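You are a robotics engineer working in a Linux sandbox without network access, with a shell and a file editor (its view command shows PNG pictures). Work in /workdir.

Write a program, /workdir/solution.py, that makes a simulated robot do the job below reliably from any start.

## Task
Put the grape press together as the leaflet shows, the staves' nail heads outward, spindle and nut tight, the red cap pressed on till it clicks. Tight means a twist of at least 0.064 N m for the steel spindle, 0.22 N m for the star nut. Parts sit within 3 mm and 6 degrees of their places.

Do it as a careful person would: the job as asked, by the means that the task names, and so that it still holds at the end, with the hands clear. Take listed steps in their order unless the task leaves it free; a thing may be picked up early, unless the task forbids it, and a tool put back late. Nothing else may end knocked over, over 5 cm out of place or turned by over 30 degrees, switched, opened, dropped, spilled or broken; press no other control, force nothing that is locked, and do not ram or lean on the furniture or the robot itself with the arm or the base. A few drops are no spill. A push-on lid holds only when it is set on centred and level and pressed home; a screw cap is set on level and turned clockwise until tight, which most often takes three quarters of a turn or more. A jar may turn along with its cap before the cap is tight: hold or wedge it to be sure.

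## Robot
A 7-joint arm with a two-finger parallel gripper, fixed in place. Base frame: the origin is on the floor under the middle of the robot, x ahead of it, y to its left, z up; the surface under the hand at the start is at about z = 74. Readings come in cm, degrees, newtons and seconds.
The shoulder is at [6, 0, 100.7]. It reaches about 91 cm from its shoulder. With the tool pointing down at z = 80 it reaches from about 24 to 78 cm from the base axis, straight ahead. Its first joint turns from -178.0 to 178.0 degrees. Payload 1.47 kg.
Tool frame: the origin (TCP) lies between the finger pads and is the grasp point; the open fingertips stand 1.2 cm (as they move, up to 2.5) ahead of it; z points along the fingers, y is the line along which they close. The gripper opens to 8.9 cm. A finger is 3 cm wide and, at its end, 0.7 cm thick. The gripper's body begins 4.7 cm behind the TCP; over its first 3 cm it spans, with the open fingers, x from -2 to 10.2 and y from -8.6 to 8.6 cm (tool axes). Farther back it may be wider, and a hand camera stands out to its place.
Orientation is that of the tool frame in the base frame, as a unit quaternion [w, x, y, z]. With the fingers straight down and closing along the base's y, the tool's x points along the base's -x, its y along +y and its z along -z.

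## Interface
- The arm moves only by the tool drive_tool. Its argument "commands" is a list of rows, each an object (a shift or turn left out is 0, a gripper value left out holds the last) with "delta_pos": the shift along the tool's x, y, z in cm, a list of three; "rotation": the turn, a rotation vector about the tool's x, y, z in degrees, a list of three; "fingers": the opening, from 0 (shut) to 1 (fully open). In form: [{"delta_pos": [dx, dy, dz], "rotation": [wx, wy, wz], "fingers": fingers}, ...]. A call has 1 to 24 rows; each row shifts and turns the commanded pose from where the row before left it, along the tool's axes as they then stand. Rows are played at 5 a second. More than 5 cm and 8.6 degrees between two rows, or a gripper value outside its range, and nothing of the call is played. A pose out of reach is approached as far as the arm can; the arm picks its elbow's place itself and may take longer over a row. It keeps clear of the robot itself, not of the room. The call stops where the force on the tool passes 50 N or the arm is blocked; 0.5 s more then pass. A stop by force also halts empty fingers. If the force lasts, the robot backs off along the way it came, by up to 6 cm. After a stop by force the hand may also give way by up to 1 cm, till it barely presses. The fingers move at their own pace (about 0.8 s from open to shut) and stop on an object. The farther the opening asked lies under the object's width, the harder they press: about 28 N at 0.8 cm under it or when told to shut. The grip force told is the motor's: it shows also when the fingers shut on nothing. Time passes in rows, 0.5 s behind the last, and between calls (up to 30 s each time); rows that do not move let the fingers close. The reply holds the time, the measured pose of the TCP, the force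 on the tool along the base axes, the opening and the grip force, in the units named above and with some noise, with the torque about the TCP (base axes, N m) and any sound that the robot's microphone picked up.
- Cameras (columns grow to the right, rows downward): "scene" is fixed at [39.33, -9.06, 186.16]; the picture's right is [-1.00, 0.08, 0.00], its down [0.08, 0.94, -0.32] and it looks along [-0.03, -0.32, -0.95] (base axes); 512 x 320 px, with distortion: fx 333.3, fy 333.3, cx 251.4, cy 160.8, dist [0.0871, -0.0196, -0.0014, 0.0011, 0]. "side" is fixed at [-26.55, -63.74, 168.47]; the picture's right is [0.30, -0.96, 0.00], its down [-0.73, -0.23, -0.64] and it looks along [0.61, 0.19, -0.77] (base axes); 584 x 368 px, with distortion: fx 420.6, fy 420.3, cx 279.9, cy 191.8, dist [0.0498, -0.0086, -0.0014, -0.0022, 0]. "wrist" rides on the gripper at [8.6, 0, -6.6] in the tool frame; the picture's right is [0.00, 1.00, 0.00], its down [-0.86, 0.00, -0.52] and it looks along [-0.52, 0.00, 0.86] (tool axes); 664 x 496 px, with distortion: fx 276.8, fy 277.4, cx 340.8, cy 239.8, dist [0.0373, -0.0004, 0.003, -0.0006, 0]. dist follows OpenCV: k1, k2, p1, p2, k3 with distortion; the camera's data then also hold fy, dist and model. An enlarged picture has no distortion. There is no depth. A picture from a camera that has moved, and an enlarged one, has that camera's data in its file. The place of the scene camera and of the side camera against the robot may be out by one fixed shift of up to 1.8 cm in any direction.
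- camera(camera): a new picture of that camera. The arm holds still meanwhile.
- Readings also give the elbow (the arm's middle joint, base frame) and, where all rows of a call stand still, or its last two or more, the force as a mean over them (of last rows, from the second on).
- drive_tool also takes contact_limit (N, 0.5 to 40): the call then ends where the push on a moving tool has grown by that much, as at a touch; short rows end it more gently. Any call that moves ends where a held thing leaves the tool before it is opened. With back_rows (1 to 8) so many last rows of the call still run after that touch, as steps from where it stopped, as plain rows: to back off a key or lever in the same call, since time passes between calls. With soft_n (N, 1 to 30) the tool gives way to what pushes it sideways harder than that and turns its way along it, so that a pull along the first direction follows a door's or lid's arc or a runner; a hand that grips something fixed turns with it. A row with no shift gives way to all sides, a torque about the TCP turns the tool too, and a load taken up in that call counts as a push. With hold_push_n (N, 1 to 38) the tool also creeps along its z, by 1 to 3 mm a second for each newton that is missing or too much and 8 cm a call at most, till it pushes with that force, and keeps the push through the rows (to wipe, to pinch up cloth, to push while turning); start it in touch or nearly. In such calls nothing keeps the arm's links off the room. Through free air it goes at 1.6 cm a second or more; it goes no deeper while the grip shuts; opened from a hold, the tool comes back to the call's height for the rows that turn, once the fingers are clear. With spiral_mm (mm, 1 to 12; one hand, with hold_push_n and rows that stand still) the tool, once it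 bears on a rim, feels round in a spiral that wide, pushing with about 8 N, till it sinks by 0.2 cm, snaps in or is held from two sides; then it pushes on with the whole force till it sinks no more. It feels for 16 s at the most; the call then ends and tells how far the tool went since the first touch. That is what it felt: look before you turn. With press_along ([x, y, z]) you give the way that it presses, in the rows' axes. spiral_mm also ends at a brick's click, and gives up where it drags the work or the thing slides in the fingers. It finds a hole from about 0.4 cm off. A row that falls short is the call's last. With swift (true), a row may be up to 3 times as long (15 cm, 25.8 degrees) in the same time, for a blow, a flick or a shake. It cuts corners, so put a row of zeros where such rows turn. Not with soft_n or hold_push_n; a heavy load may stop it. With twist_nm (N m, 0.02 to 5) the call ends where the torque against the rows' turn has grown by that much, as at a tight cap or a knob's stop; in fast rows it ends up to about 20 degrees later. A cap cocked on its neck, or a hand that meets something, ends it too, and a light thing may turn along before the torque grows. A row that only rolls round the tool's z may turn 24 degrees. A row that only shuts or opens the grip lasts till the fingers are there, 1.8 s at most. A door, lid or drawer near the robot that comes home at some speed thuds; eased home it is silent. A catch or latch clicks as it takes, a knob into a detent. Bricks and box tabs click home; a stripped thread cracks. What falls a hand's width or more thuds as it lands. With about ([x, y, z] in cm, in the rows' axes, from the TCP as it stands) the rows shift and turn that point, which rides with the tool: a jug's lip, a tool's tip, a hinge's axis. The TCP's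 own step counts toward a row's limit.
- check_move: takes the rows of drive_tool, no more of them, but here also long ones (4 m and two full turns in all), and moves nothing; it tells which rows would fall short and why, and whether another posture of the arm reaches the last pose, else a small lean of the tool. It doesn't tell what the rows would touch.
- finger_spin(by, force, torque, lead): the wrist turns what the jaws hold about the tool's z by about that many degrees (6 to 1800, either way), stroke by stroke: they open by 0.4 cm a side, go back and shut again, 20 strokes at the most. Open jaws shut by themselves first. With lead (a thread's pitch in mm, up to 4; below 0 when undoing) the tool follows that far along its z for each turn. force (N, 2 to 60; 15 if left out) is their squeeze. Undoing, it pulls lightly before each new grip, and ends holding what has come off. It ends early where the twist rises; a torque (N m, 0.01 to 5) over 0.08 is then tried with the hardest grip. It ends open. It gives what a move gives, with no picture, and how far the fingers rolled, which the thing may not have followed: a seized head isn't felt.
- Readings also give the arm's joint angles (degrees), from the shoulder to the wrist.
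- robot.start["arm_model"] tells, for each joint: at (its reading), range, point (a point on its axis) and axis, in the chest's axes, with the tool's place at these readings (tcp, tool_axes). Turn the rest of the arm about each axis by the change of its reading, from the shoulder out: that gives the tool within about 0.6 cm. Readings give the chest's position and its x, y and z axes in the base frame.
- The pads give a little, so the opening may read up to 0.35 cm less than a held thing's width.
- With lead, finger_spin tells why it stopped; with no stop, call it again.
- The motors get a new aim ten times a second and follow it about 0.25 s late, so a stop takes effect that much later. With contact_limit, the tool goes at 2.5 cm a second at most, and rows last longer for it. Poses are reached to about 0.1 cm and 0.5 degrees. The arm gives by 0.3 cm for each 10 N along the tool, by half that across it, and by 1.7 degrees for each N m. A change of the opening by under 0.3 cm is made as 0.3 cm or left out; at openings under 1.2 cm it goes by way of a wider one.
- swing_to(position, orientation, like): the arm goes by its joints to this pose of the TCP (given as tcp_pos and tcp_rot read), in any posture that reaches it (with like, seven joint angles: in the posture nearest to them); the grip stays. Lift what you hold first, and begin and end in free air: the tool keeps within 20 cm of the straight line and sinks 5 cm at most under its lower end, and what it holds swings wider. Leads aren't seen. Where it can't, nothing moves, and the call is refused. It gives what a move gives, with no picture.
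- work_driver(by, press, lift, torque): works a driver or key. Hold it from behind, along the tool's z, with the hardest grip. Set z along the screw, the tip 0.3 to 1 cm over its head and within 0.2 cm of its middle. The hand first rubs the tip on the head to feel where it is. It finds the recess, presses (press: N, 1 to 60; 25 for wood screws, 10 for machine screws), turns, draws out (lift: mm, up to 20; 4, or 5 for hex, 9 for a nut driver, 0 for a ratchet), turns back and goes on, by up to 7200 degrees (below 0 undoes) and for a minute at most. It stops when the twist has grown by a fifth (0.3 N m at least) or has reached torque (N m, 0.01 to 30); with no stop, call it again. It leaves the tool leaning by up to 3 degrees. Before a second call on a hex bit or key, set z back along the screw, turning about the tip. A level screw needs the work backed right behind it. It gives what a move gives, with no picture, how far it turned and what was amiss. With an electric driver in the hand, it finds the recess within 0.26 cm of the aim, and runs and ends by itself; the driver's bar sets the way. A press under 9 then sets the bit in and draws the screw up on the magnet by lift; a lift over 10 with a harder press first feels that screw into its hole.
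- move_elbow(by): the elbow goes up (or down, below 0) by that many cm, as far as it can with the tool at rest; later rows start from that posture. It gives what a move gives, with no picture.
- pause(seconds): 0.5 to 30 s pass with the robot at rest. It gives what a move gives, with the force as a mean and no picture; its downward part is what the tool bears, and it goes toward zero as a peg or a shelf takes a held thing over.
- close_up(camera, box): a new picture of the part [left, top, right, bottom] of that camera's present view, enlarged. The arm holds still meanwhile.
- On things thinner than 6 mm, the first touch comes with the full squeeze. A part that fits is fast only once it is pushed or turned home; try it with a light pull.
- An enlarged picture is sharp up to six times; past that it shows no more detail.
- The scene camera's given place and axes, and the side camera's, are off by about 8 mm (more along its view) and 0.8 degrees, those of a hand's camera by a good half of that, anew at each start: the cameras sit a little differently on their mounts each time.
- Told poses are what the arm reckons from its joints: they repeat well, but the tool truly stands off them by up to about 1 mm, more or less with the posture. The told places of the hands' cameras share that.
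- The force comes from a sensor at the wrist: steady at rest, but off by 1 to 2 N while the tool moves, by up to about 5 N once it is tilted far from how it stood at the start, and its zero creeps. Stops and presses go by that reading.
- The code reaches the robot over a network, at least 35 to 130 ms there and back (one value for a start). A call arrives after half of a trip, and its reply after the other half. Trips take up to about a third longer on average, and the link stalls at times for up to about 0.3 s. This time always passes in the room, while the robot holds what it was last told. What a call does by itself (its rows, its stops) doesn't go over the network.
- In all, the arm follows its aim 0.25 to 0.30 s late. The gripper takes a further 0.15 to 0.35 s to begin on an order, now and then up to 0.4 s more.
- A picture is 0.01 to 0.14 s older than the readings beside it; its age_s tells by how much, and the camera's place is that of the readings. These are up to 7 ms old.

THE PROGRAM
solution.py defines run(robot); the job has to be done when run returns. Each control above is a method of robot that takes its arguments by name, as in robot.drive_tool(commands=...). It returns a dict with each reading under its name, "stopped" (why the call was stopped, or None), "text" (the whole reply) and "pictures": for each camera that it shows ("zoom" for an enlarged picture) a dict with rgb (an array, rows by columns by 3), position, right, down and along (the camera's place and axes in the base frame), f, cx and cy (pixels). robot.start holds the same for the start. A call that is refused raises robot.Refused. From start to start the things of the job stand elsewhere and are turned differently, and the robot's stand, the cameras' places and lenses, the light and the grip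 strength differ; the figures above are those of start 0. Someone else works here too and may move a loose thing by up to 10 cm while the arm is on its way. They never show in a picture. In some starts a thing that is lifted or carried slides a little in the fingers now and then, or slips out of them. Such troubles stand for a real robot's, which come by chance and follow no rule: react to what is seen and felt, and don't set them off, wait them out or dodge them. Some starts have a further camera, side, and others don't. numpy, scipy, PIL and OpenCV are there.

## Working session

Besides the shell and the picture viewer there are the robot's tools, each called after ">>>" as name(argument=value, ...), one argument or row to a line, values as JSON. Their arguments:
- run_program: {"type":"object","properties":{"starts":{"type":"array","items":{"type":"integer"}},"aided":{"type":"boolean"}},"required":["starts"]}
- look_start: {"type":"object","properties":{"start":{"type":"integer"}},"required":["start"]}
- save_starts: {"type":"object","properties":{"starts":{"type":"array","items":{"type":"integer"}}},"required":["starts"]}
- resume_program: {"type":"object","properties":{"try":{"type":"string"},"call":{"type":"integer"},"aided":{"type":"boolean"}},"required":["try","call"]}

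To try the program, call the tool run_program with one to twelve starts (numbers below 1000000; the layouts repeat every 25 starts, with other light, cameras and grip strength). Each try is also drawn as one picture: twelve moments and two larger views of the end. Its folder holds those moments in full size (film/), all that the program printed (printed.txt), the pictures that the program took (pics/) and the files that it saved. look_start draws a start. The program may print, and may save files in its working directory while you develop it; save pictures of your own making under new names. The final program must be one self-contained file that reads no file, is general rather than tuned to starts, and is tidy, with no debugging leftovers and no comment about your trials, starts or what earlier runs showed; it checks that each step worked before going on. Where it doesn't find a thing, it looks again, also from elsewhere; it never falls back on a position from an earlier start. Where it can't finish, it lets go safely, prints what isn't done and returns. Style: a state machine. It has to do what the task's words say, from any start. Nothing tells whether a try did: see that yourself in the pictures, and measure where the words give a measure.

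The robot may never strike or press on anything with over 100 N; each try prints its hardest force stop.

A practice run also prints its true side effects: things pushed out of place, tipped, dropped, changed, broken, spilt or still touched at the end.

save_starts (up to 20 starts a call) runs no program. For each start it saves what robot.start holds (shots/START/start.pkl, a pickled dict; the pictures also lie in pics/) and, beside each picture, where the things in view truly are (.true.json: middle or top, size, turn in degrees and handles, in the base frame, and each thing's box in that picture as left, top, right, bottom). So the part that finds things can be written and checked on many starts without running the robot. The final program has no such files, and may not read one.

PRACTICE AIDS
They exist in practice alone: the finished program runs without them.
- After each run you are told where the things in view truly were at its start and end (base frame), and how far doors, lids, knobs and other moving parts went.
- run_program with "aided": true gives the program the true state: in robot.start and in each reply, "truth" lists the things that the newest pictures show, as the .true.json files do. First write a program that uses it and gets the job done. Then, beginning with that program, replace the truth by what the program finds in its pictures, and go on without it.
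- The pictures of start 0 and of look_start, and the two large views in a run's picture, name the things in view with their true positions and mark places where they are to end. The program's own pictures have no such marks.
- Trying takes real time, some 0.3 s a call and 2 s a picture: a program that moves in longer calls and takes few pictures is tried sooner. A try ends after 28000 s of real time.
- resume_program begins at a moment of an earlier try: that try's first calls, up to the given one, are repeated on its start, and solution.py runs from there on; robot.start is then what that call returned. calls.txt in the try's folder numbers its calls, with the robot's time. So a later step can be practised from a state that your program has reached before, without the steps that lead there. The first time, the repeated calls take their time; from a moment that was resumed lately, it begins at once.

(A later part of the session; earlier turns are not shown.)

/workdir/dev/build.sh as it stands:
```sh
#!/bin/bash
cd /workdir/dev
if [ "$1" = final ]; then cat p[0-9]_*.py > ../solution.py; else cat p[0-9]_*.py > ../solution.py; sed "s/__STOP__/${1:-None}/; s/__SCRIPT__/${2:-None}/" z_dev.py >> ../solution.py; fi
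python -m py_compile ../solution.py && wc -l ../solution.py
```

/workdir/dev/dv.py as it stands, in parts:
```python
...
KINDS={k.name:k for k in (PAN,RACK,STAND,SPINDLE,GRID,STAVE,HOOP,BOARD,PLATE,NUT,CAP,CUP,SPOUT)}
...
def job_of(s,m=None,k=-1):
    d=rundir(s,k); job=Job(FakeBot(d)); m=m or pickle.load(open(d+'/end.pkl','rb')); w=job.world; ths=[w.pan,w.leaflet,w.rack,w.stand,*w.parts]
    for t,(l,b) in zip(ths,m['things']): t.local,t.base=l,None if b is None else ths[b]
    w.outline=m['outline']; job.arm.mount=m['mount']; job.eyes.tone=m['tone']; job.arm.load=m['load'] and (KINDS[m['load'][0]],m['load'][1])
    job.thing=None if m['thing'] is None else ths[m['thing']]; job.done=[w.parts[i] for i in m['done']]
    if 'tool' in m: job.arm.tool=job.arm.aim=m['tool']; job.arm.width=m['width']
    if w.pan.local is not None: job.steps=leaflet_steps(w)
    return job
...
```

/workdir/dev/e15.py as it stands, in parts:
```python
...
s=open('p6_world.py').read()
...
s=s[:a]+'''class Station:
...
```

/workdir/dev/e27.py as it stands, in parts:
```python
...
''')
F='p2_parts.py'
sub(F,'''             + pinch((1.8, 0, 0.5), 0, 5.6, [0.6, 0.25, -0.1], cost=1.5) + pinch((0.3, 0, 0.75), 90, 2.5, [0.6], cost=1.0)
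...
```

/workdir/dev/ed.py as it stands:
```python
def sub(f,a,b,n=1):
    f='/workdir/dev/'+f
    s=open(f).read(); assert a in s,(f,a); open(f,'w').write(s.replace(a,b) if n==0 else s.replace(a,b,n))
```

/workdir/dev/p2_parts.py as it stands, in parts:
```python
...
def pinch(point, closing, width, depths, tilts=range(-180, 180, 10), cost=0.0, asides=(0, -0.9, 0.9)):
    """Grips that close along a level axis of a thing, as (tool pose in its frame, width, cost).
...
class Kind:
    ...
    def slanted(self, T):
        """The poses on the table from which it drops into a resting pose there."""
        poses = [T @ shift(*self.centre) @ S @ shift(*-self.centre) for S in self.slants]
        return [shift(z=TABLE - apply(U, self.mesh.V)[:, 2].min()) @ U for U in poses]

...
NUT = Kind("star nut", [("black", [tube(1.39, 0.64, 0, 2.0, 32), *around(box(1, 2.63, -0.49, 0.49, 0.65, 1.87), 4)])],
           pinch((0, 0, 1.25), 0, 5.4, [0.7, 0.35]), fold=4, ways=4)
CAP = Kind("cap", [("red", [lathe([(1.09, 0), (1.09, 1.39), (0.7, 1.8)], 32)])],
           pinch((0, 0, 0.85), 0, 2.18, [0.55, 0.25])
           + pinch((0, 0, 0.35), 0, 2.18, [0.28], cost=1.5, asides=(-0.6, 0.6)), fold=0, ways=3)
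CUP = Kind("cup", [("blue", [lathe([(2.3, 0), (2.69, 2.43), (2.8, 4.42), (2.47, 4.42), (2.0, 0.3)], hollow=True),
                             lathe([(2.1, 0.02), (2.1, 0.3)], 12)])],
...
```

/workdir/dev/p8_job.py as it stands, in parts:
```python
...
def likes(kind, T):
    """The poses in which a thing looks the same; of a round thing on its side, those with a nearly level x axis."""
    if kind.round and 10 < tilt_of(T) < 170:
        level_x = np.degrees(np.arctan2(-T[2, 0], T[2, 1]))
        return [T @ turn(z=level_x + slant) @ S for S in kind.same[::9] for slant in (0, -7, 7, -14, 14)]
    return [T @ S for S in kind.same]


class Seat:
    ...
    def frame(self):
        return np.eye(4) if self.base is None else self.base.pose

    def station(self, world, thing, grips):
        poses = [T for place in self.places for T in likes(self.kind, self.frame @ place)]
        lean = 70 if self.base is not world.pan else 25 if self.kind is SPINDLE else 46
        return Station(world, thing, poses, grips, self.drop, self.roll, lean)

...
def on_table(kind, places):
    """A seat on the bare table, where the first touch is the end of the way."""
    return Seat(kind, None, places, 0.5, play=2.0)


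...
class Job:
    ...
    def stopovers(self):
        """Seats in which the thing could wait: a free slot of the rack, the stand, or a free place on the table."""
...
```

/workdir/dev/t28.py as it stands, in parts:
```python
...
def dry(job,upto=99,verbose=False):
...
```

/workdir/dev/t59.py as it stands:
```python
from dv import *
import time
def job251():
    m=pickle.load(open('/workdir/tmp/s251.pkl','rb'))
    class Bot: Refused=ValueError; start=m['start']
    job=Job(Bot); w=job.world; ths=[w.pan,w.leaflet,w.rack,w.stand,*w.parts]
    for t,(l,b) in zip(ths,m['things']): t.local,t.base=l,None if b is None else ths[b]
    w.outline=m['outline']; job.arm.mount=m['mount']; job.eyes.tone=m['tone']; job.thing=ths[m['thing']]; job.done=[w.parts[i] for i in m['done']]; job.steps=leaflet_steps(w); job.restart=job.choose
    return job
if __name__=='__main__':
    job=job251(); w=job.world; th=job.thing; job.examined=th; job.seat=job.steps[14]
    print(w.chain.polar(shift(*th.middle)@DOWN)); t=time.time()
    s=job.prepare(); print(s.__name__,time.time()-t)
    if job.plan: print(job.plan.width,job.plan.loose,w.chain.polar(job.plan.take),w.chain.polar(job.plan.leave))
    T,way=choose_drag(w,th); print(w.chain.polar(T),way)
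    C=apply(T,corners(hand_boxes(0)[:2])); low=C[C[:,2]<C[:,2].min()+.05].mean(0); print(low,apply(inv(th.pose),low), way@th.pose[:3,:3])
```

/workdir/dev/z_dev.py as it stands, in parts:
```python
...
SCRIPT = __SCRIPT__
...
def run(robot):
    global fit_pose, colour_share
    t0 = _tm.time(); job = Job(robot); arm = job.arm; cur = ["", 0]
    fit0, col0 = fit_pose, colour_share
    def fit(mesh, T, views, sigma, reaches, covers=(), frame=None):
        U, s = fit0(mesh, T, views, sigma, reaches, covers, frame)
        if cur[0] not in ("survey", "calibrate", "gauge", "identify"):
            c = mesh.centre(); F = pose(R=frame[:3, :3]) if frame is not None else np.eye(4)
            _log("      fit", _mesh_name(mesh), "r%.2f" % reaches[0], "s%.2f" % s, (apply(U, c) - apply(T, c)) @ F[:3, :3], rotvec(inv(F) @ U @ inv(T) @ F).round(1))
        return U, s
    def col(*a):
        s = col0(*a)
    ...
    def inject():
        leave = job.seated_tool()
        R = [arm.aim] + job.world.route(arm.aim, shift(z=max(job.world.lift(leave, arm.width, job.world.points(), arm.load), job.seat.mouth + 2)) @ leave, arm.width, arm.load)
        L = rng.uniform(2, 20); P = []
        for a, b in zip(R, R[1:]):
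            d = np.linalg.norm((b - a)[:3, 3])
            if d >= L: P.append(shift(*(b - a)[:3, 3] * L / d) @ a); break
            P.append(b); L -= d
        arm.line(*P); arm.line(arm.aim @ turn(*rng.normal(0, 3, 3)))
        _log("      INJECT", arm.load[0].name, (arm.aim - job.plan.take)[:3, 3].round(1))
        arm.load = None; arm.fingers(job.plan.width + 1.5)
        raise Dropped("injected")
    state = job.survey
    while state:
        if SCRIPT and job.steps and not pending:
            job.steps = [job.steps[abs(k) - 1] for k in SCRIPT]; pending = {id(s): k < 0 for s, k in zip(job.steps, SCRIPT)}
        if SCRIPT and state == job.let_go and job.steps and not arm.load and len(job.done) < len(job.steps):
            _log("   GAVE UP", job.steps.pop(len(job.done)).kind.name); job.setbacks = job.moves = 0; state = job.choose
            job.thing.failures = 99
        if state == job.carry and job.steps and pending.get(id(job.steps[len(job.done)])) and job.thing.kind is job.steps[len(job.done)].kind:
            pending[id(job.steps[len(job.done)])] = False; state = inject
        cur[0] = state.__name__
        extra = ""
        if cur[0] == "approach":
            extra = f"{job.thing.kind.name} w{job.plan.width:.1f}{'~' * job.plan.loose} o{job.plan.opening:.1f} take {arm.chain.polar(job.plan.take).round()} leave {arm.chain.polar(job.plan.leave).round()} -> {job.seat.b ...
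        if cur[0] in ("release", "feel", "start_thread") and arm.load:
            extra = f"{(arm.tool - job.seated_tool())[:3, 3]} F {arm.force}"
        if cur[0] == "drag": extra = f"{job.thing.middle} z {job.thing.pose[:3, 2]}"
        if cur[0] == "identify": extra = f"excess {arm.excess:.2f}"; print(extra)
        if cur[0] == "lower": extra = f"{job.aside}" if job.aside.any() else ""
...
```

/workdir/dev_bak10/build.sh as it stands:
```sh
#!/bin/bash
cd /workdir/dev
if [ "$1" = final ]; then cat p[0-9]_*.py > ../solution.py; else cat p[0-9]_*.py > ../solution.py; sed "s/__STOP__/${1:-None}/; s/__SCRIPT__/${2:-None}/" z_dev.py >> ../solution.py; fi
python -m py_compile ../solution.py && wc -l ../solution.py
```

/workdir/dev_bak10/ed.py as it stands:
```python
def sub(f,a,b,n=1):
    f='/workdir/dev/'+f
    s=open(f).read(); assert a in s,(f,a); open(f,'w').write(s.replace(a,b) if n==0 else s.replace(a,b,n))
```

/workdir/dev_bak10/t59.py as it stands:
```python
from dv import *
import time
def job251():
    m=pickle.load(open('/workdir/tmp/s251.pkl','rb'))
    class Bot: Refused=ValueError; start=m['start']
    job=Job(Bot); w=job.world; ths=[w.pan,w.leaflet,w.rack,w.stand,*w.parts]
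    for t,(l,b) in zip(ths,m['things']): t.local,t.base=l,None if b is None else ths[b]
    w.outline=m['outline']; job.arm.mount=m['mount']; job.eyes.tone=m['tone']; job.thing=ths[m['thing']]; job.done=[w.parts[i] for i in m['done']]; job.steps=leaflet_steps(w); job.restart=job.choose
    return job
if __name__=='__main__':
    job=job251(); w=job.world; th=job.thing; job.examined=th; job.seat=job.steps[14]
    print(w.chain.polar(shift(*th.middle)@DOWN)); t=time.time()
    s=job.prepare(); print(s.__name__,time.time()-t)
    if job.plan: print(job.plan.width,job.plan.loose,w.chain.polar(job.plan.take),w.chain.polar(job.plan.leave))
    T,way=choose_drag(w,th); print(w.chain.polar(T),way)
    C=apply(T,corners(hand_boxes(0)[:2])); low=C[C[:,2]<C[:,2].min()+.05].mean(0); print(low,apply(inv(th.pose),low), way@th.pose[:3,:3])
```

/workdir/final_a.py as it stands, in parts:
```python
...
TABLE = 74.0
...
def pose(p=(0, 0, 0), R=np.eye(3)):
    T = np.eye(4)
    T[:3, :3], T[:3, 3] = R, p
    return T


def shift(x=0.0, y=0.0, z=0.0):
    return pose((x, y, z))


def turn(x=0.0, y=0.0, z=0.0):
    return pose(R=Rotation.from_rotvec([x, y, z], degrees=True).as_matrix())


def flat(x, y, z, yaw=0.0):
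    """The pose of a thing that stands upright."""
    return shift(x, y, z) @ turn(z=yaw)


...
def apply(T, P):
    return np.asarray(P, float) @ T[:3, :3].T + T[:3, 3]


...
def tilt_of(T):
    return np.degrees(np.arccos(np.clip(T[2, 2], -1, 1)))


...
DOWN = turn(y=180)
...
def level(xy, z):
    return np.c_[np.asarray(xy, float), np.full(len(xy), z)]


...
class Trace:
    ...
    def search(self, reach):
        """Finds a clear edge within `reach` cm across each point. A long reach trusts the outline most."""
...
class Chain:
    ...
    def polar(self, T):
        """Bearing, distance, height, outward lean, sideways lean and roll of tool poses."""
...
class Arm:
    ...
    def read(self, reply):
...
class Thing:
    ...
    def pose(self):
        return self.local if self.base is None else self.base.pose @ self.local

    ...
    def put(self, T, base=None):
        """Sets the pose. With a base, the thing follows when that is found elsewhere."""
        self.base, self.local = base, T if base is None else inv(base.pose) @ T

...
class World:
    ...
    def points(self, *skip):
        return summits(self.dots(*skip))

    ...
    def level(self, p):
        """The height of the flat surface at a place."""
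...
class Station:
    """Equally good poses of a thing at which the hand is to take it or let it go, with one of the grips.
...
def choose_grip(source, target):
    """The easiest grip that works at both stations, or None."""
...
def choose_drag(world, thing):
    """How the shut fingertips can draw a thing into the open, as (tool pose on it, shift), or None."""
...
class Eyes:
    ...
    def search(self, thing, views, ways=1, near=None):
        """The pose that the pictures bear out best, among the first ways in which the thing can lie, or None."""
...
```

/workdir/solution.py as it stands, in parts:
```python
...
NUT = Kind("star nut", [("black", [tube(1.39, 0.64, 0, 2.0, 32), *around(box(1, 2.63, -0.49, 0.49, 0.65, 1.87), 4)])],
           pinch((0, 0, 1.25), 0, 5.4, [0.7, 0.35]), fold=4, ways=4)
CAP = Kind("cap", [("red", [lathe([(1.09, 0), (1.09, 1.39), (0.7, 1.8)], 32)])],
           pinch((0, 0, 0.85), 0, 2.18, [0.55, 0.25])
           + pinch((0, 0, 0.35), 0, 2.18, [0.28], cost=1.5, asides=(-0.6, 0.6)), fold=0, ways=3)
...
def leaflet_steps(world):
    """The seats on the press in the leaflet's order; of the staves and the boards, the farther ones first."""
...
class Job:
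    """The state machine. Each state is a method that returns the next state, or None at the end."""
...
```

```bash
cd /workdir/dev; export OMP_NUM_THREADS=1 OPENBLAS_NUM_THREADS=1; for k in hoop "thrust plate" "star nut" cap cup spout "drain grid"; do timeout 200 python t61.py "$k" 24; done
```

```text
hoop Counter({'ok1': 19, 'DRAG ho': 5})
   0 85 ['DRAG hoop'] 0
   0 86 ['DRAG hoop'] 0
   0 85 ['DRAG hoop'] 0
   0 80 ['DRAG hoop'] 0
   0 84 ['DRAG hoop'] 0
thrust plate Counter({'ok1': 18, 'DRAG th': 6})
   0 85 ['DRAG thrust plate'] 0
   0 84 ['DRAG thrust plate'] 0
   0 86 ['DRAG thrust plate'] 0
   0 85 ['DRAG thrust plate'] 0
   0 83 ['DRAG thrust plate'] 1
   0 84 ['DRAG thrust plate'] 0
star nut Counter({'DRAG st': 13, 'ok2': 7, 'ok1': 4})
   2 72 ['nut>90~(w7.0 23,3|19,14)', 'DRAG star nut'] 4
   2 85 ['DRAG star nut'] 2
   1 71 ['nut>180~[10s]', 'DRAG star nut'] 20
   1 73 ['DRAG star nut'] 10
   1 76 ['DRAG star nut'] 10
   1 68 ['nut>180~[10s]', 'DRAG star nut'] 19
   3 81 ['DRAG star nut'] 2
   2 66 ['nut>90~(w7.0 17,3|-8,15)', 'DRAG star nut'] 4
   2 64 ['nut>90~(w7.0 -9,-15|-8,15)', 'DRAG star nut'] 4
   2 75 ['nut>90~(w7.0 13,-19|6,-22)', 'DRAG star nut'] 4
   1 76 ['DRAG star nut'] 10
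   1 79 ['DRAG star nut'] 10
   1 79 ['DRAG star nut'] 10
cap Counter({'ok2': 8, 'DRAG ca': 8, 'ok1': 8})
   1 72 ['DRAG cap'] 9
   2 85 ['DRAG cap'] 1
   1 71 ['DRAG cap'] 9
   1 73 ['DRAG cap'] 8
   1 76 ['DRAG cap'] 8
   1 64 ['DRAG cap'] 8
   1 76 ['DRAG cap'] 9
   1 79 ['DRAG cap'] 8
cup Counter({'ok2': 12, 'ok1': 9, 'DRAG cu': 3})
   2 85 ['DRAG cup'] 1
   1 76 ['DRAG cup'] 32
   1 79 ['DRAG cup'] 32
drain grid Counter({'DRAG dr': 20, 'ok1': 4})
   1 84 ['DRAG drain grid'] 2
   1 72 ['DRAG drain grid'] 2
   2 82 ['DRAG drain grid'] 2
   2 81 ['DRAG drain grid'] 2
   2 85 ['DRAG drain grid'] 2
   2 71 ['DRAG drain grid'] 2
   1 71 ['DRAG drain grid'] 2
   2 81 ['DRAG drain grid'] 2
   1 73 ['DRAG drain grid'] 2
   1 76 ['DRAG drain grid'] 2
   2 82 ['DRAG drain grid'] 2
   2 81 ['DRAG drain grid'] 2
   2 66 ['DRAG drain grid'] 2
   2 75 ['DRAG drain grid'] 2
   2 65 ['DRAG drain grid'] 2
   1 79 ['DRAG drain grid'] 2
   2 65 ['DRAG drain grid'] 2
   2 78 ['DRAG drain grid'] 2
   2 64 ['DRAG drain grid'] 2
   1 82 ['DRAG drain grid'] 2
```

```bash
cd /workdir/dev; export OMP_NUM_THREADS=1 OPENBLAS_NUM_THREADS=1; for k in stave spindle; do V=-v timeout 280 python t61.py "$k" 20 | cut -c1-200; done
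```

```text
stave Counter({'ok2': 10, 'ok3': 6, 'DRAG st': 3, 'ok1': 1})
   4 63 ['stav>rack(w1.1 49,-9|6,40)[6s]', 'stav'] 7
   2 72 ['stav>rack(w2.8 59,12|-30,4)[7s]', 'stav'] 7
   4 82 ['stav>rack(w1.1 38,12|7,49)', 'stav'] 6
   4 81 ['stav>89(w1.1 19,5|-2,20)[14s]', 'stav>rack(w1.1 -2,-50|6,40)', 'stav'] 20
   3 85 ['stav>89(w1.1 30,4|-16,-25)[14s]', 'stav>rack(w1.1 22,45|-6,-40)', 'stav'] 20
   4 71 ['stav>89(w1.1 7,-7|0,10)[14s]', 'stav>rack(w1.1 -2,-50|6,40)', 'stav'] 20
   2 71 ['stav>89[13s]', 'stav>rack(w2.8 60,4|-30,4)', 'stav'] 19
   4 81 ['stav>rack(w1.1 26,30|7,49)[6s]', 'stav'] 7
   1 73 ['stav>0(w2.8 48,-12|-1,-40)', 'stav'] 6
   2 76 ['stav>0(w2.8 50,-6|-2,40)', 'stav'] 6
   3 82 ['stav>89(w1.1 22,20|-16,-25)[14s]', 'stav>rack(w1.1 22,45|-6,-40)', 'stav'] 19
   0 84 ['stav(w0.8 39,9|-4,-40)'] 0
   1 68 ['stav>89[13s]', 'stav>0(w2.8 60,4|-1,-30)', 'stav'] 19
   4 81 ['DRAG stave'] 5
   0 79 ['stav>rack(w2.8 19,7|20,-2)', 'stav'] 6
   3 66 ['stav>rack(w1.1 22,33|-7,-49)', 'stav'] 5
   2 63 ['DRAG stave'] 7
   3 75 ['stav>rack(w1.1 19,-35|-7,-49)', 'stav'] 6
   1 76 ['DRAG stave'] 5
   2 79 ['stav>0(w2.8 50,-5|-2,40)', 'stav'] 6
spindle Counter({'ok1': 8, 'ok2': 7, 'ok3': 4, 'DRAG sp': 1})
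   1 84 ['DRAG spindle'] 1
   0 63 ['spin'] 0
   1 82 ['spin>90(w1.2 30,4|-7,29)', 'spin>stand(w1.2 7,-49|5,40)', 'spin'] 6
   1 81 ['spin>stand(w1.2 50,5|5,40)', 'spin'] 1
   1 85 ['spin>90(w1.2 40,-2|-9,39)', 'spin>stand(w1.2 7,-49|5,40)', 'spin'] 5
   1 71 ['spin>stand(w1.2 18,-24|-31,-51)', 'spin'] 1
   0 71 ['spin'] 1
   1 81 ['spin>90(w1.2 23,19|-7,29)', 'spin>stand(w1.2 7,-49|5,40)', 'spin'] 5
   0 73 ['spin(w1.2 10,1|-1,10)'] 0
   0 76 ['spin(w1.2 20,-2|5,19)'] 0
   1 82 ['spin>90(w1.2 34,20|-7,39)', 'spin>stand(w1.2 7,-49|5,40)', 'spin'] 5
   0 84 ['spin>stand(w1.2 40,2|40,0)', 'spin'] 1
   0 68 ['spin'] 0
   1 85 ['spin>stand(w1.2 37,15|6,50)', 'spin'] 1
   0 79 ['spin(w1.2 20,1|5,19)'] 0
   0 85 ['spin>stand(w1.2 39,-7|40,0)', 'spin'] 1
   1 64 ['spin>stand(w1.2 3,-50|5,40)', 'spin'] 1
   1 75 ['spin>stand(w1.2 16,-47|5,40)', 'spin'] 1
   0 76 ['spin(w1.2 20,2|5,19)'] 0
   0 79 ['spin(w1.2 20,-2|5,19)'] 0
```

```bash
cd /workdir/dev; export OMP_NUM_THREADS=1 OPENBLAS_NUM_THREADS=1; cat > t62.py <<'E'
from t59 import *
from collections import Counter
def scene(kind,run=None):
    job=job251() if run is None else job_of(run); w=job.world
    if run: job.restart=job.choose
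    k=max(i for i,s in enumerate(job.steps) if s.kind is kind)
    for t in job.done[k:]: t.put(None)
    job.done=job.done[:k]
    for seat in job.steps[len(job.done):k]:
        t=next(t for t in w.parts if t.kind is seat.kind and t not in job.done); t.put(shift(z=-seat.travel)@seat.frame@seat.places[0],w.pan); job.done.append(t)
    job.thing=next(t for t in w.parts if t.kind is kind and t not in job.done); job.thing.put(None); job.seat=job.steps[k]
    return job
if __name__=='__main__':
  kind=KINDS[sys.argv[1]]; print([(round(tilt_of(r)),round(apply(r,kind.centre)[2],2)) for r in kind.rests])
  for run in (None,'040_start207','040_start210'):
    job=scene(kind,run); w=job.world; th=job.thing
    stops={s:s.station(w,th,kind.grips) for s in job.stopovers()}
    goals,reached=[(0.0,job.seat.station(w,th,kind.grips))],set(); lv=0
    while goals:
        linked=[]; lv+=1; out=[]
        for stop in [s for s in stops if s not in reached]:
            links=[(c+l.cost,l) for c,g in goals[:12] for l in [choose_grip(stops[stop],g)] if l]
            if links:
                c,l=min(links,key=lambda f:f[0]); linked.append((c,Station(w,th,likes(kind,l.source)+kind.slanted(l.source),kind.grips))); reached.add(stop)
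                out.append(round(tilt_of(l.source)))
                if lv>2: print('    ',round(tilt_of(l.source)),w.chain.polar(l.take).round(),round(tilt_of(l.target)),w.chain.polar(l.leave).round())
        print(run,lv,Counter(out))
        goals=sorted(linked,key=lambda f:f[0])
    print('  unreached',Counter(round(tilt_of(s.places[0])) for s in stops if s not in reached))
E
python t62.py cap; python t62.py "star nut"; python t62.py "drain grid"
```

```text
[(0, np.float64(0.84)), (180, np.float64(0.96)), (90, np.float64(1.08))]
None 1 Counter({0: 12, 90: 10})
None 2 Counter()
  unreached Counter({180: 12, 90: 2})
040_start207 1 Counter({0: 12, 90: 6})
040_start207 2 Counter()
  unreached Counter({180: 12, 90: 6})
040_start210 1 Counter({0: 12, 90: 2})
040_start210 2 Counter()
  unreached Counter({180: 12, 90: 10})
[(0, np.float64(1.12)), (180, np.float64(0.88)), (90, np.float64(2.21)), (90, np.float64(2.63))]
None 1 Counter({0: 12, 90: 7})
None 2 Counter({90: 3})
     90 [48. 45. 78. -0.  0. 48.] 90 [  59.   47.   78.    0.   -0. -121.]
     90 [ 19.  61.  78.  -0.  -0. -11.] 90 [  59.   47.   78.    0.   -0. -121.]
None 3 Counter({90: 2})
None 4 Counter()
  unreached Counter({180: 12, 90: 12})
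040_start207 1 Counter({0: 12, 90: 9})
040_start207 2 Counter({90: 2})
     180 [ -6.  36.  77.   3. -30. -96.] 90 [  6.  37.  77. -35. -49. 126.]
     180 [ -6.  36.  77.   3. -30. -96.] 90 [  6.  37.  77. -35. -49. 126.]
     180 [ -6.  36.  77.   3. -30. -96.] 90 [  6.  37.  77. -35. -49. 126.]
     180 [ -6.  36.  77.   3. -30. -96.] 90 [  6.  37.  77. -35. -49. 126.]
     180 [-20.  36.  77.   5.  30. 100.] 90 [  6.  37.  77. -35. -49. 126.]
     180 [-20.  36.  77.   5.  30. 100.] 90 [  6.  37.  77. -35. -49. 126.]
     180 [-20.  36.  77.   5.  30. 100.] 90 [  6.  37.  77. -35. -49. 126.]
     180 [-20.  36.  77.   5.  30. 100.] 90 [  6.  37.  77. -35. -49. 126.]
     180 [ 6. 36. 77.  3. 30. 96.] 90 [  6.  37.  77. -35. -49. 126.]
     180 [ 6. 36. 77.  3. 30. 96.] 90 [  6.  37.  77. -35. -49. 126.]
     180 [ 6. 36. 77.  3. 30. 96.] 90 [  6.  37.  77. -35. -49. 126.]
     180 [ 6. 36. 77.  3. 30. 96.] 90 [  6.  37.  77. -35. -49. 126.]
     90 [-9. 37. 78. -0. -0. -9.] 90 [  3.  36.  78.   0.   0. 123.]
040_start207 3 Counter({180: 12, 90: 1})
040_start207 4 Counter()
  unreached Counter({90: 12})
040_start210 1 Counter({0: 12, 90: 8})
040_start210 2 Counter({90: 1})
     90 [ 49.  42.  78.  -0.  -0. -11.] 90 [60. 44. 78. -0.  0. 60.]
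     90 [60. 44. 78. -0.  0. 30.] 90 [  60.   44.   78.    0.   -0. -120.]
     90 [40. 44. 78. -0.  0. 10.] 90 [60. 44. 78. -0.  0. 60.]
040_start210 3 Counter({90: 3})
040_start210 4 Counter()
  unreached Counter({180: 12, 90: 12})
[(0, np.float64(0.87)), (180, np.float64(2.53)), (153, np.float64(2.75))]
None 1 Counter({0: 12})
None 2 Counter()
  unreached Counter({180: 12, 153: 12})
040_start207 1 Counter({0: 12})
040_start207 2 Counter()
  unreached Counter({180: 12, 153: 12})
040_start210 1 Counter({0: 12})
040_start210 2 Counter()
  unreached Counter({180: 12, 153: 12})
```

```bash
cd /workdir/runs; for d in 03[1-9]_* 040_*; do [ -f $d/log.txt ] || continue; python - $d <<'E'
import sys,re
d=sys.argv[1]; L=open(d+'/log.txt').read().split('\n')
for i,l in enumerate(L):
    m=re.search(r'INJECT (cap|star nut|drain grid)',l)
    if m:
        o=next((x for x in L[i+1:i+150] if x.strip().startswith('out '+m[1])),'')
        ap=[re.sub(r'.*-> ','',x) for x in L[i+1:] if 'approach '+m[1] in x][:5]
        gave=any('GAVE UP '+m[1] in x for x in L[i:])
        print(d,m[1],re.findall(r'\[.*?\]',o)[:2],ap,'GAVE UP' if gave else '')
E
done | sort -k2,2 -s
```

```text
031_start125 cap ['[ 15.2 -59.3  75. ]', '[ 0. -0.  1.]'] [] GAVE UP
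031_start126 cap ['[46.9 26.7 75. ]', '[-0. -0.  1.]'] ['table90', 'pan'] 
031_start127 cap ['[54.1 -1.6 75.1]', '[ 0.77 -0.63 -0.  ]'] ['table90', 'pan'] 
031_start128 cap ['[55.8 21.8 75.1]', '[-0.5   0.49  0.71]'] ['table90', 'pan'] 
031_start129 cap ['[40.7 -1.  75. ]', '[-0.  0.  1.]'] [] GAVE UP
031_start130 cap ['[49.7 20.6 74.9]', '[-0. -0. -1.]'] ['pan', 'pan', 'pan', 'pan', 'pan'] GAVE UP
031_start131 cap ['[ 53.8 -18.   75.2]', '[-0.26 -0.65  0.72]'] ['table90', 'pan', 'pan', 'pan', 'pan'] GAVE UP
031_start132 cap ['[ 58.3 -17.5  76.4]', '[-0.02 -0.01  1.  ]'] ['table90', 'pan'] 
031_start134 cap ['[36.4 40.6 75.9]', '[-0.72  0.68 -0.08]'] [] GAVE UP
031_start135 cap ['[41.3 31.2 75. ]', '[0. 0. 1.]'] [] GAVE UP
031_start136 cap [] ['table90', 'pan'] 
032_start150 cap ['[ 17.2 -52.8  74.8]', '[-0. -0. -1.]'] ['pan'] 
032_start151 cap ['[48.9 33.6 76.1]', '[0.94 0.35 0.  ]'] [] GAVE UP
032_start152 cap ['[ 50.9 -14.4  75. ]', '[-0. -0.  1.]'] ['table90', 'pan'] 
032_start153 cap ['[35.7 13.4 75. ]', '[-0.  0.  1.]'] ['table90', 'pan'] 
032_start154 cap ['[40.3 -8.4 75.1]', '[ 0.77 -0.63  0.  ]'] ['table90', 'pan'] 
032_start155 cap ['[47.5 12.  75. ]', '[ 0. -0.  1.]'] ['table90', 'pan'] 
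032_start156 cap ['[55.9 -7.2 80.6]', '[-0.64  0.64  0.42]'] ['table90', 'pan'] 
032_start157 cap ['[ 65.1 -33.4  75.1]', '[ 0.43 -0.9  -0.08]'] ['pan'] 
032_start158 cap [] ['table90'] GAVE UP
032_start159 cap ['[38.4 23.7 75.3]', '[ 0.19 -0.66  0.72]'] ['table90', 'pan'] 
032_start160 cap ['[45.7 26.  75.1]', '[ 0.77 -0.63 -0.  ]'] ['table90', 'pan'] 
032_start161 cap ['[63.8  3.7 75.1]', '[-0.51  0.86 -0.  ]'] ['pan'] 
031_start125 drain grid ['[ 36.5 -72.   74.9]', '[ 0. -0. -1.]'] ['pan'] 
031_start126 drain grid ['[76.1 37.  74.9]', '[-0.  0. -1.]'] ['pan'] 
031_start127 drain grid ['[ 73.6 -19.4  74.9]', '[ 0. -0. -1.]'] ['pan'] 
031_start128 drain grid ['[71.6 29.2 74.9]', '[-0.  0. -1.]'] ['pan'] 
031_start129 drain grid ['[ 67.4 -17.8  74.9]', '[-0. -0. -1.]'] ['pan'] 
031_start130 drain grid ['[60.1 39.1 75.8]', '[-0.12  0.15 -0.98]'] ['pan'] 
031_start131 drain grid ['[ 63.1 -16.1  75.9]', '[-0.23  0.   -0.97]'] ['pan'] 
031_start132 drain grid ['[ 54.8 -33.3  76.4]', '[-0.02 -0.08  1.  ]'] [] GAVE UP
031_start133 drain grid ['[ 75.5 -23.9  74.9]', '[ 0. -0. -1.]'] ['pan'] 
031_start134 drain grid ['[62.6 33.9 74.9]', '[ 0.  0. -1.]'] ['pan'] 
031_start135 drain grid ['[58.2 43.3 75.7]', '[ 0.06 -0.17 -0.98]'] ['pan'] 
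031_start136 drain grid ['[75.3 20.9 74.9]', '[ 0.  0. -1.]'] ['pan'] 
031_start125 star nut ['[ 23.8 -45.8  74.9]', '[0. 0. 1.]'] ['table89', 'pan'] 
031_start126 star nut ['[60.3 21.2 75.1]', '[ 0. -0. -1.]'] ['pan'] 
031_start127 star nut ['[ 51.3 -10.4  75.1]', '[ 0.  0. -1.]'] ['pan'] 
031_start128 star nut ['[44.2  6.2 74.9]', '[0. 0. 1.]'] ['table89', 'pan'] 
031_start129 star nut ['[ 58.  -15.2  74.9]', '[-0. -0.  1.]'] ['table89', 'pan'] 
031_start130 star nut ['[38.6 28.8 74.9]', '[-0.  0.  1.]'] ['table89', 'pan', 'pan'] GAVE UP
031_start131 star nut ['[ 41.2 -22.1  75.1]', '[-0. -0. -1.]'] ['pan'] GAVE UP
031_start132 star nut ['[ 48.2 -20.5  76. ]', '[-0.42 -0.41 -0.81]'] ['pan'] 
031_start134 star nut ['[49.9  9.3 75.1]', '[ 0.  0. -1.]'] ['pan'] 
031_start135 star nut ['[37.1 28.5 75.1]', '[ 0.  0. -1.]'] ['pan'] 
031_start136 star nut ['[48.  18.9 74.9]', '[-0. -0.  1.]'] ['table89', 'pan'] 
```

```bash
cd /workdir/dev; export OMP_NUM_THREADS=1 OPENBLAS_NUM_THREADS=1; cat > t63.py <<'E'
"""Planner dry run for a part dropped in a given way of lying, drags taken as successful: t63.py KIND REST n"""
from t62 import *
from t28 import dry
from multiprocessing import Pool
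name,r,n=sys.argv[1],int(sys.argv[2]),int(sys.argv[3]); kind=KINDS[name]
RUNS=sorted(os.path.basename(d) for d in glob.glob('/workdir/runs/040_start2??'))
def one(seed):
    rng=np.random.default_rng(seed); run=RUNS[seed%len(RUNS)]; job=scene(kind,run); w=job.world; th=job.thing; k=len(job.done); P=w.points()
    b0=w.chain.polar(w.pan.pose@DOWN)[0]
    while True:
        b,d=np.radians(b0+rng.uniform(-50,10)),rng.uniform(38,72)
        T=flat(6+d*np.cos(b),d*np.sin(b),TABLE,rng.uniform(0,360))@kind.rests[r]
        if w.on_table(T[:3,3])>4 and KDTree(P[:,:2]).query(apply(T,kind.dots)[:,:2])[0].min()>.4 and w.level(T[:3,3])==TABLE: break
    th.put(T); job.examined=th; t=time.time(); out=[]
    for _ in range(8):
        job.moves=0; out+=dry(job,k+1)
        if not out[-1].startswith('DRAG'): break
        f=choose_drag(w,th)
        if f is None: out.append('STUCK'); break
        out[-1]='DRAG%d'%np.linalg.norm(f[1]); th.makeshifts.append((th.middle,f[1])); th.put(shift(*f[1])@th.pose)
    return run[-3:],round(d),' '.join(out),len(job.done)>k,round(time.time()-t)
with Pool(2) as p: R=p.map(one,range(n),1)
print(name,r,sum(x[3] for x in R),'of',n)
for x in R: print('  ',*x)
E
timeout 280 python t63.py cap 1 11; timeout 280 python t63.py "star nut" 1 11
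```

```text
cap 1 6 of 11
   201 47 DRAG2 DRAG2 DRAG2 DRAG1 DRAG2 DRAG2 DRAG2 DRAG2 False 75
   203 70 DRAG14 DRAG2 DRAG2 DRAG2 DRAG2 DRAG2 DRAG2 DRAG2 False 54
   205 48 DRAG2 DRAG2 DRAG2 DRAG2 DRAG2 DRAG2 DRAG2 DRAG1 False 60
   207 46 DRAG2 DRAG2 DRAG2 DRAG2 DRAG2 DRAG1 DRAG2 DRAG2 False 72
   208 59 cap>90(w2.2 2,30|-29,52) cap(w2.2 21,-45|23,33) True 6
   210 40 DRAG8 DRAG2 DRAG2 DRAG2 DRAG2 DRAG2 DRAG2 DRAG2 False 66
   211 50 cap>90(w2.2 -30,-2|-27,54)[6s] cap(w2.2 19,-46|12,38) True 7
   212 48 cap>90(w2.2 2,-30|-26,54)[7s] cap(w2.2 19,-46|21,34) True 8
   218 72 cap>90(w2.2 7,-29|-26,54)[7s] cap(w2.2 18,-47|12,38) True 7
   224 48 cap>90(w2.2 17,-25|-25,-54)[7s] cap(w2.2 18,47|38,-13) True 8
   225 45 cap>90(w2.2 4,30|-32,-51)[7s] cap(w2.2 19,46|21,34) True 8
star nut 1 9 of 11
   201 47 nut>180~[10s] nut>89(w5.4 8,29|-28,53) nut(w5.4 20,-46|-4,-40) True 15
   203 49 nut>180~ nut>89(w5.4 14,-26|-31,52) nut(w5.4 23,-45|-8,-39) True 10
   205 48 nut>89(w5.4 1,-30|-27,53) nut(w5.4 20,-46|-8,-39) True 4
   207 46 nut>89(w5.4 27,-13|-25,54) nut(w5.4 18,-47|-4,-40) True 5
   208 59 nut>89(w5.4 2,30|-25,55) nut(w5.4 17,-47|-5,-40) True 5
   210 40 nut>180~[7s] DRAG6 nut>180~[7s] DRAG2 nut>180~[7s] DRAG2 nut>180~[7s] DRAG2 nut>180~[7s] DRAG2 nut>180~[7s] DRAG2 nut>180~[7s] DRAG2 nut>180~[7s] DRAG2 False 108
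   211 50 nut>89(w5.4 28,12|-30,52) nut(w5.4 21,-45|6,-39) True 5
   212 48 nut>180~[8s] DRAG8 nut>180~[7s] DRAG2 nut>180~[8s] DRAG2 nut>180~[8s] DRAG2 nut>180~[8s] DRAG2 nut>180~[8s] DRAG1 nut>180~[8s] DRAG2 nut>180~[8s] DRAG2 False 121
   218 72 nut>89(w5.4 27,-12|-34,50) nut>0(w5.4 20,-35|6,50) nut True 9
   224 66 nut>89(w5.4 -3,30|-31,52) nut(w5.4 23,-45|1,-40) True 5
   225 45 nut>89(w5.4 15,26|-30,52) nut(w5.4 22,-45|-3,-40) True 4
```

```bash
cd /workdir/dev; export OMP_NUM_THREADS=1 OPENBLAS_NUM_THREADS=1; grep -n "first_leg\|edges = " p8_job.py p2_parts.py; python - <<'E'
from ed import sub
sub('p2_parts.py','''           pinch((0, 0, 1.25), 0, 5.4, [0.7, 0.35]), fold=4, ways=4)''','''           pinch((0, 0, 1.25), 0, 5.4, [0.7, 0.35])
           + pinch((0, 0, 1.0), 0, 5.4, [0.35], (-140, -130, 130, 140)), fold=4, ways=4)''')
sub('p2_parts.py','''           + pinch((0, 0, 0.35), 0, 2.18, [0.28], cost=1.5, asides=(-0.6, 0.6)), fold=0, ways=3)''','''           + pinch((0, 0, 0.35), 0, 2.18, [0.28], cost=1.5, asides=(-0.6, 0.6)),
           fold=0, ways=3, slants=(turn(x=-13), turn(x=13)))''')
E
timeout 280 python t63.py cap 1 22; timeout 280 python t63.py "star nut" 1 22
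```

```text
p8_job.py:353:    def first_leg(self, source, stops, breadth):
p8_job.py:379:        leg = self.first_leg(source, stops, 4) or self.first_leg(source, stops, 12)
p2_parts.py:161:    edges = [turn(z=a) @ shift(y=4.45) for a in (0, -35, 35, -65, 65)] + [flat(x, 0.8, 0, 180) for x in (-3.2, 3.2)]
cap 1 22 of 22
   201 47 cap>102(w2.2 -40,45|-5,16)[7s] cap>90(w2.2 4,-13|0,0)[7s] cap(w2.2 20,-46|22,34) True 15
   203 70 cap>102(w2.2 8,29|16,44) cap>90(w2.2 -5,-12|0,0) cap(w2.2 -38,47|26,-16) True 11
   205 48 cap>102(w2.2 -45,-39|8,-15) cap>90(w2.2 -6,11|0,0) cap(w2.2 -30,52|26,-15) True 11
   207 46 cap>102(w2.2 -36,48|-1,17)[7s] cap>90(w2.2 0,-13|0,0)[7s] cap(w2.2 14,48|22,33) True 14
   208 59 cap>102(w2.2 60,6|-2,17) cap>90(w2.2 1,-13|0,0) cap(w2.2 21,45|23,33) True 10
   210 40 cap>102(w2.2 -27,54|8,-15) cap>90(w2.2 -7,11|0,0) cap(w2.2 -31,51|26,-15) True 12
   211 50 cap>102(w2.2 -34,49|-2,-17) cap>90(w2.2 1,13|0,0) cap(w2.2 22,45|12,38) True 12
   212 48 cap>102(w2.2 -35,-49|-2,17)[7s] cap>90(w2.2 1,-13|0,0)[7s] cap(w2.2 21,45|21,34) True 15
   218 72 cap>102(w2.2 60,6|-2,-17)[6s] cap>90(w2.2 1,13|0,0)[6s] cap(w2.2 21,-45|12,38) True 13
   224 48 cap>102(w2.2 17,-11|19,54)[8s] cap>102[7s] cap>90(w2.2 1,13|0,0)[6s] cap(w2.2 21,-45|38,-13) True 22
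   225 45 cap>102(w2.2 -46,-38|-1,17)[7s] cap>90(w2.2 0,-13|0,0)[6s] cap(w2.2 17,47|21,34) True 13
   201 51 DRAG4 cap>102(w2.2 -34,50|-5,16)[7s] cap>90(w2.2 4,-13|0,0)[7s] cap(w2.2 20,-46|22,34) True 25
   203 70 cap>102(w2.2 2,30|16,44) cap>90(w2.2 -5,-12|0,0) cap(w2.2 -38,47|26,-16) True 11
   205 38 cap>102(w2.2 -28,53|8,-15) cap>90(w2.2 -6,11|0,0) cap(w2.2 -30,52|26,-15) True 11
   207 39 cap>102(w2.2 -29,52|-1,17)[7s] cap>90(w2.2 0,-13|0,0)[7s] cap(w2.2 14,48|22,33) True 15
   208 57 cap>102(w2.2 60,5|-2,17) cap>90(w2.2 1,-13|0,0) cap(w2.2 21,45|23,33) True 10
   210 59 cap>102(w2.2 59,9|8,-15) cap>90(w2.2 -7,11|0,0)[6s] cap(w2.2 -31,51|26,-15) True 13
   211 43 cap>102(w2.2 0,-30|18,-44)[7s] cap(w2.2 -32,54|12,38) True 8
   212 62 cap>102(w2.2 59,-9|-2,17)[7s] cap>90(w2.2 1,-13|0,0)[7s] cap(w2.2 21,45|21,34) True 14
   218 69 cap>102(w2.2 60,4|-2,-17)[6s] cap>90(w2.2 1,13|0,0)[6s] cap(w2.2 21,-45|12,38) True 13
   224 54 cap>102(w2.2 0,30|16,44)[6s] cap>102[6s] cap>90(w2.2 1,13|0,0) cap(w2.2 21,-45|38,-13) True 19
   225 59 cap>102(w2.2 59,8|-1,17)[6s] cap>90(w2.2 0,-13|0,0)[6s] cap(w2.2 17,47|21,34) True 13
star nut 1 22 of 22
   201 47 nut>89(w5.4 16,47|-19,35) nut(w5.4 20,-46|-4,-40) True 5
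   203 49 nut>89(w5.4 4,-40|-4,-50) nut(w5.4 0,50|-8,-39) True 5
   205 48 nut>89(w5.4 1,-50|-6,-40) nut(w5.4 3,50|-8,-39) True 4
   207 46 nut>89(w5.4 20,46|-9,39) nut(w5.4 6,-50|-4,-40) True 6
   208 59 nut>89(w5.4 50,-4|-6,40) nut(w5.4 3,-50|-5,-40) True 4
   210 40 nut>89(w5.4 12,48|-10,39) nut(w5.4 8,-49|-7,-39) True 4
   211 50 nut>89(w5.4 -16,37|-5,-50) nut(w5.4 1,50|6,-39) True 5
   212 48 nut>89(w5.4 -13,-48|-4,40)[6s] nut(w5.4 1,-50|-3,-40) True 7
   218 72 nut>89(w5.4 27,-12|-34,50) nut>0(w5.4 20,-35|6,50) nut True 8
   224 66 nut>89(w5.4 50,5|-8,39) nut(w5.4 6,-50|1,-40) True 5
   225 45 nut>89(w5.4 19,35|-4,-50) nut(w5.4 1,50|-3,-40) True 4
   201 47 nut>89(w5.4 -12,48|-19,35) nut(w5.4 20,-46|-4,-40) True 5
   203 70 nut>89(w5.4 23,33|-4,-50) nut(w5.4 0,50|-8,-39) True 4
   205 38 nut>89(w5.4 12,-48|-6,40) nut(w5.4 3,-50|-8,-39) True 4
   207 39 nut>89(w5.4 19,46|-9,39) nut(w5.4 6,-50|-4,-40) True 6
   208 57 nut>89(w5.4 50,4|-6,40) nut(w5.4 3,-50|-5,-40) True 4
   210 59 nut>89(w5.4 18,47|-10,39) nut(w5.4 8,-49|-7,-39) True 4
   211 43 nut>89(w5.4 14,48|-4,-40) nut(w5.4 1,50|6,-39) True 5
   212 62 nut>180~[7s] nut>89(w5.4 1,-50|-4,40) nut(w5.4 1,-50|-3,-40) True 14
   218 69 nut>89(w5.4 22,21|-34,50) nut>0(w5.4 20,-35|6,50) nut True 8
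   224 54 nut>89(w5.4 -31,-25|-10,49) nut(w5.4 6,-50|1,-40) True 5
   225 59 nut>89(w5.4 49,-11|-3,-40) nut(w5.4 1,50|-3,-40) True 4
```

```bash
cd /workdir/dev; python - <<'E'
from ed import sub
sub('z_dev.py','''    t0 = _tm.time(); job = Job(robot); arm = job.arm; cur = ["", 0]
''','''    snap = None
    if SCRIPT == "resume":
        snap = _pk.loads(__import__("base64").b64decode(SNAP)); real = robot
        class Proxy:
            start = {**snap["start"], **real.start, "pictures": {**real.start["pictures"], **snap["start"]["pictures"]}}
            def __getattr__(s, k): return getattr(real, k)
        robot = Proxy(); globals()["SCRIPT"] = None
    t0 = _tm.time(); job = Job(robot); arm = job.arm; cur = ["", 0]
''')
sub('z_dev.py','''    state = job.survey
''','''    state = job.survey
    if snap:
        w = job.world; ths = [w.pan, w.leaflet, w.rack, w.stand, *w.parts]
        for t, (l, b) in zip(ths, snap["things"]): t.local, t.base = l, None if b is None else ths[b]
        w.outline, arm.mount, job.eyes.tone, job.done = snap["outline"], snap["mount"], snap["tone"], [w.parts[i] for i in snap["done"]]
        job.steps = leaflet_steps(w); state = job.restart = job.choose; ths[snap["thing"]].doubtful = True
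''')
sub('z_dev.py','''pending = {id(s): k < 0 for s, k in zip(job.steps, SCRIPT)}''','''pending = {id(s): 5 * (k < 0) for s, k in zip(job.steps, SCRIPT)}''')
sub('z_dev.py','''            pending[id(job.steps[len(job.done)])] = False; state = inject
''','''            hard = tilt_of(job.plan.source) > (150 if job.thing.kind in (CAP, NUT) else 60)
            pending[id(job.steps[len(job.done)])] -= 1
            if hard: pending[id(job.steps[len(job.done)])] = 0
            else: state = inject; job.setbacks = job.moves = 0
''')
sub('z_dev.py','L = rng.uniform(2, 20)','L = rng.uniform(4, 14)')
E
./build.sh None "'resume'" && python - <<'E'
import base64
open('/workdir/solution.py','a').write('\nSNAP = %r\n'%base64.b64encode(open('/workdir/tmp/s251.pkl','rb').read()))
E
python -m py_compile ../solution.py; ls -la ../solution.py
```

```text
2527 ../solution.py
-rw-r--r-- 1 agent agent 140611 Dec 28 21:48 ../solution.py
```

>>> resume_program(
  try="042_start251",
  call=538,
)

```text
start 251: the program ran to its end; ended at 1623 s after 344 calls; force stops 0; side effects: none; picture: runs/044_start251/film.png
truly, at the start (base frame, cm): press pan middle [58.0, 45.8, 78.3], turned -50.0 degrees; oak stave middle [20.7, 54.4, 79.2], turned -27.0 degrees; oak stave middle [23.0, 58.8, 79.2], turned -27.0 degrees; oak stave middle [25.3, 63.2, 79.2], turned -27.0 degrees; oak stave middle [27.6, 67.7, 79.2], turned -27.0 degrees; oak stave middle [29.9, 72.1, 79.2], turned -27.0 degrees; oak stave middle [25.1, 52.1, 79.2], turned -27.0 degrees; oak stave middle [27.4, 56.5, 79.2], turned -27.0 degrees; oak stave middle [29.7, 60.9, 79.2], turned -27.0 degrees; oak stave middle [32.0, 65.4, 79.2], turned -27.0 degrees; oak stave middle [34.3, 69.8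, 79.2], turned -27.0 degrees; drain grid middle [81.8, 34.7, 75.7], turned -44.0 degrees; iron hoop middle [35.6, 39.4, 74.7], turned -48.0 degrees; pressing board middle [69.9, 19.9, 78.0], turned -34.0 degrees; pressing board middle [88.3, 19.7, 78.0], turned 31.0 degrees; thrust plate middle [49.7, 31.0, 74.5], turned -53.0 degrees
truly, at the end (base frame, cm): press pan middle [51.9, 41.2, 78.3], turned -48.0 degrees; oak stave middle [49.9, 50.5, 85.4], turned 167.0 degrees; oak stave middle [46.3, 50.1, 85.4], turned -156.0 degrees; oak stave middle [43.6, 47.7, 85.4], turned -120.0 degrees; oak stave middle [42.9, 44.2, 85.4], turned -85.0 degrees; oak stave middle [44.3, 40.9, 85.4], turned -48.0 degrees; oak stave middle [53.0, 48.7, 85.4], turned 132.0 degrees; oak stave middle [54.4, 45.4, 85.4], turned 95.0 degrees; oak stave middle [53.6, 41.9, 85.4], turned 60.0 degrees; oak stave middle [51.0, 39.5, 85.4], turned 24.0 degrees; oak stave middle [47.4, 39.1, 85.4], turned -12.0 degrees; drain grid middle [48.6, 44.9, 82.7], turned -33.0 degrees; iron hoop middle [48.6, 44.9, 88.9], turned -48.0 degrees; pressing board middle [50.7, 46.7, 86.6], turned -48.0 degrees; pressing board middle [46.6, 43.0, 86.6], turned 131.0 degrees; thrust plate middle [48.7, 44.8, 91.1], turned -51.0 degrees
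The press is put together.
done 20 t 1623.0 real 1178
```

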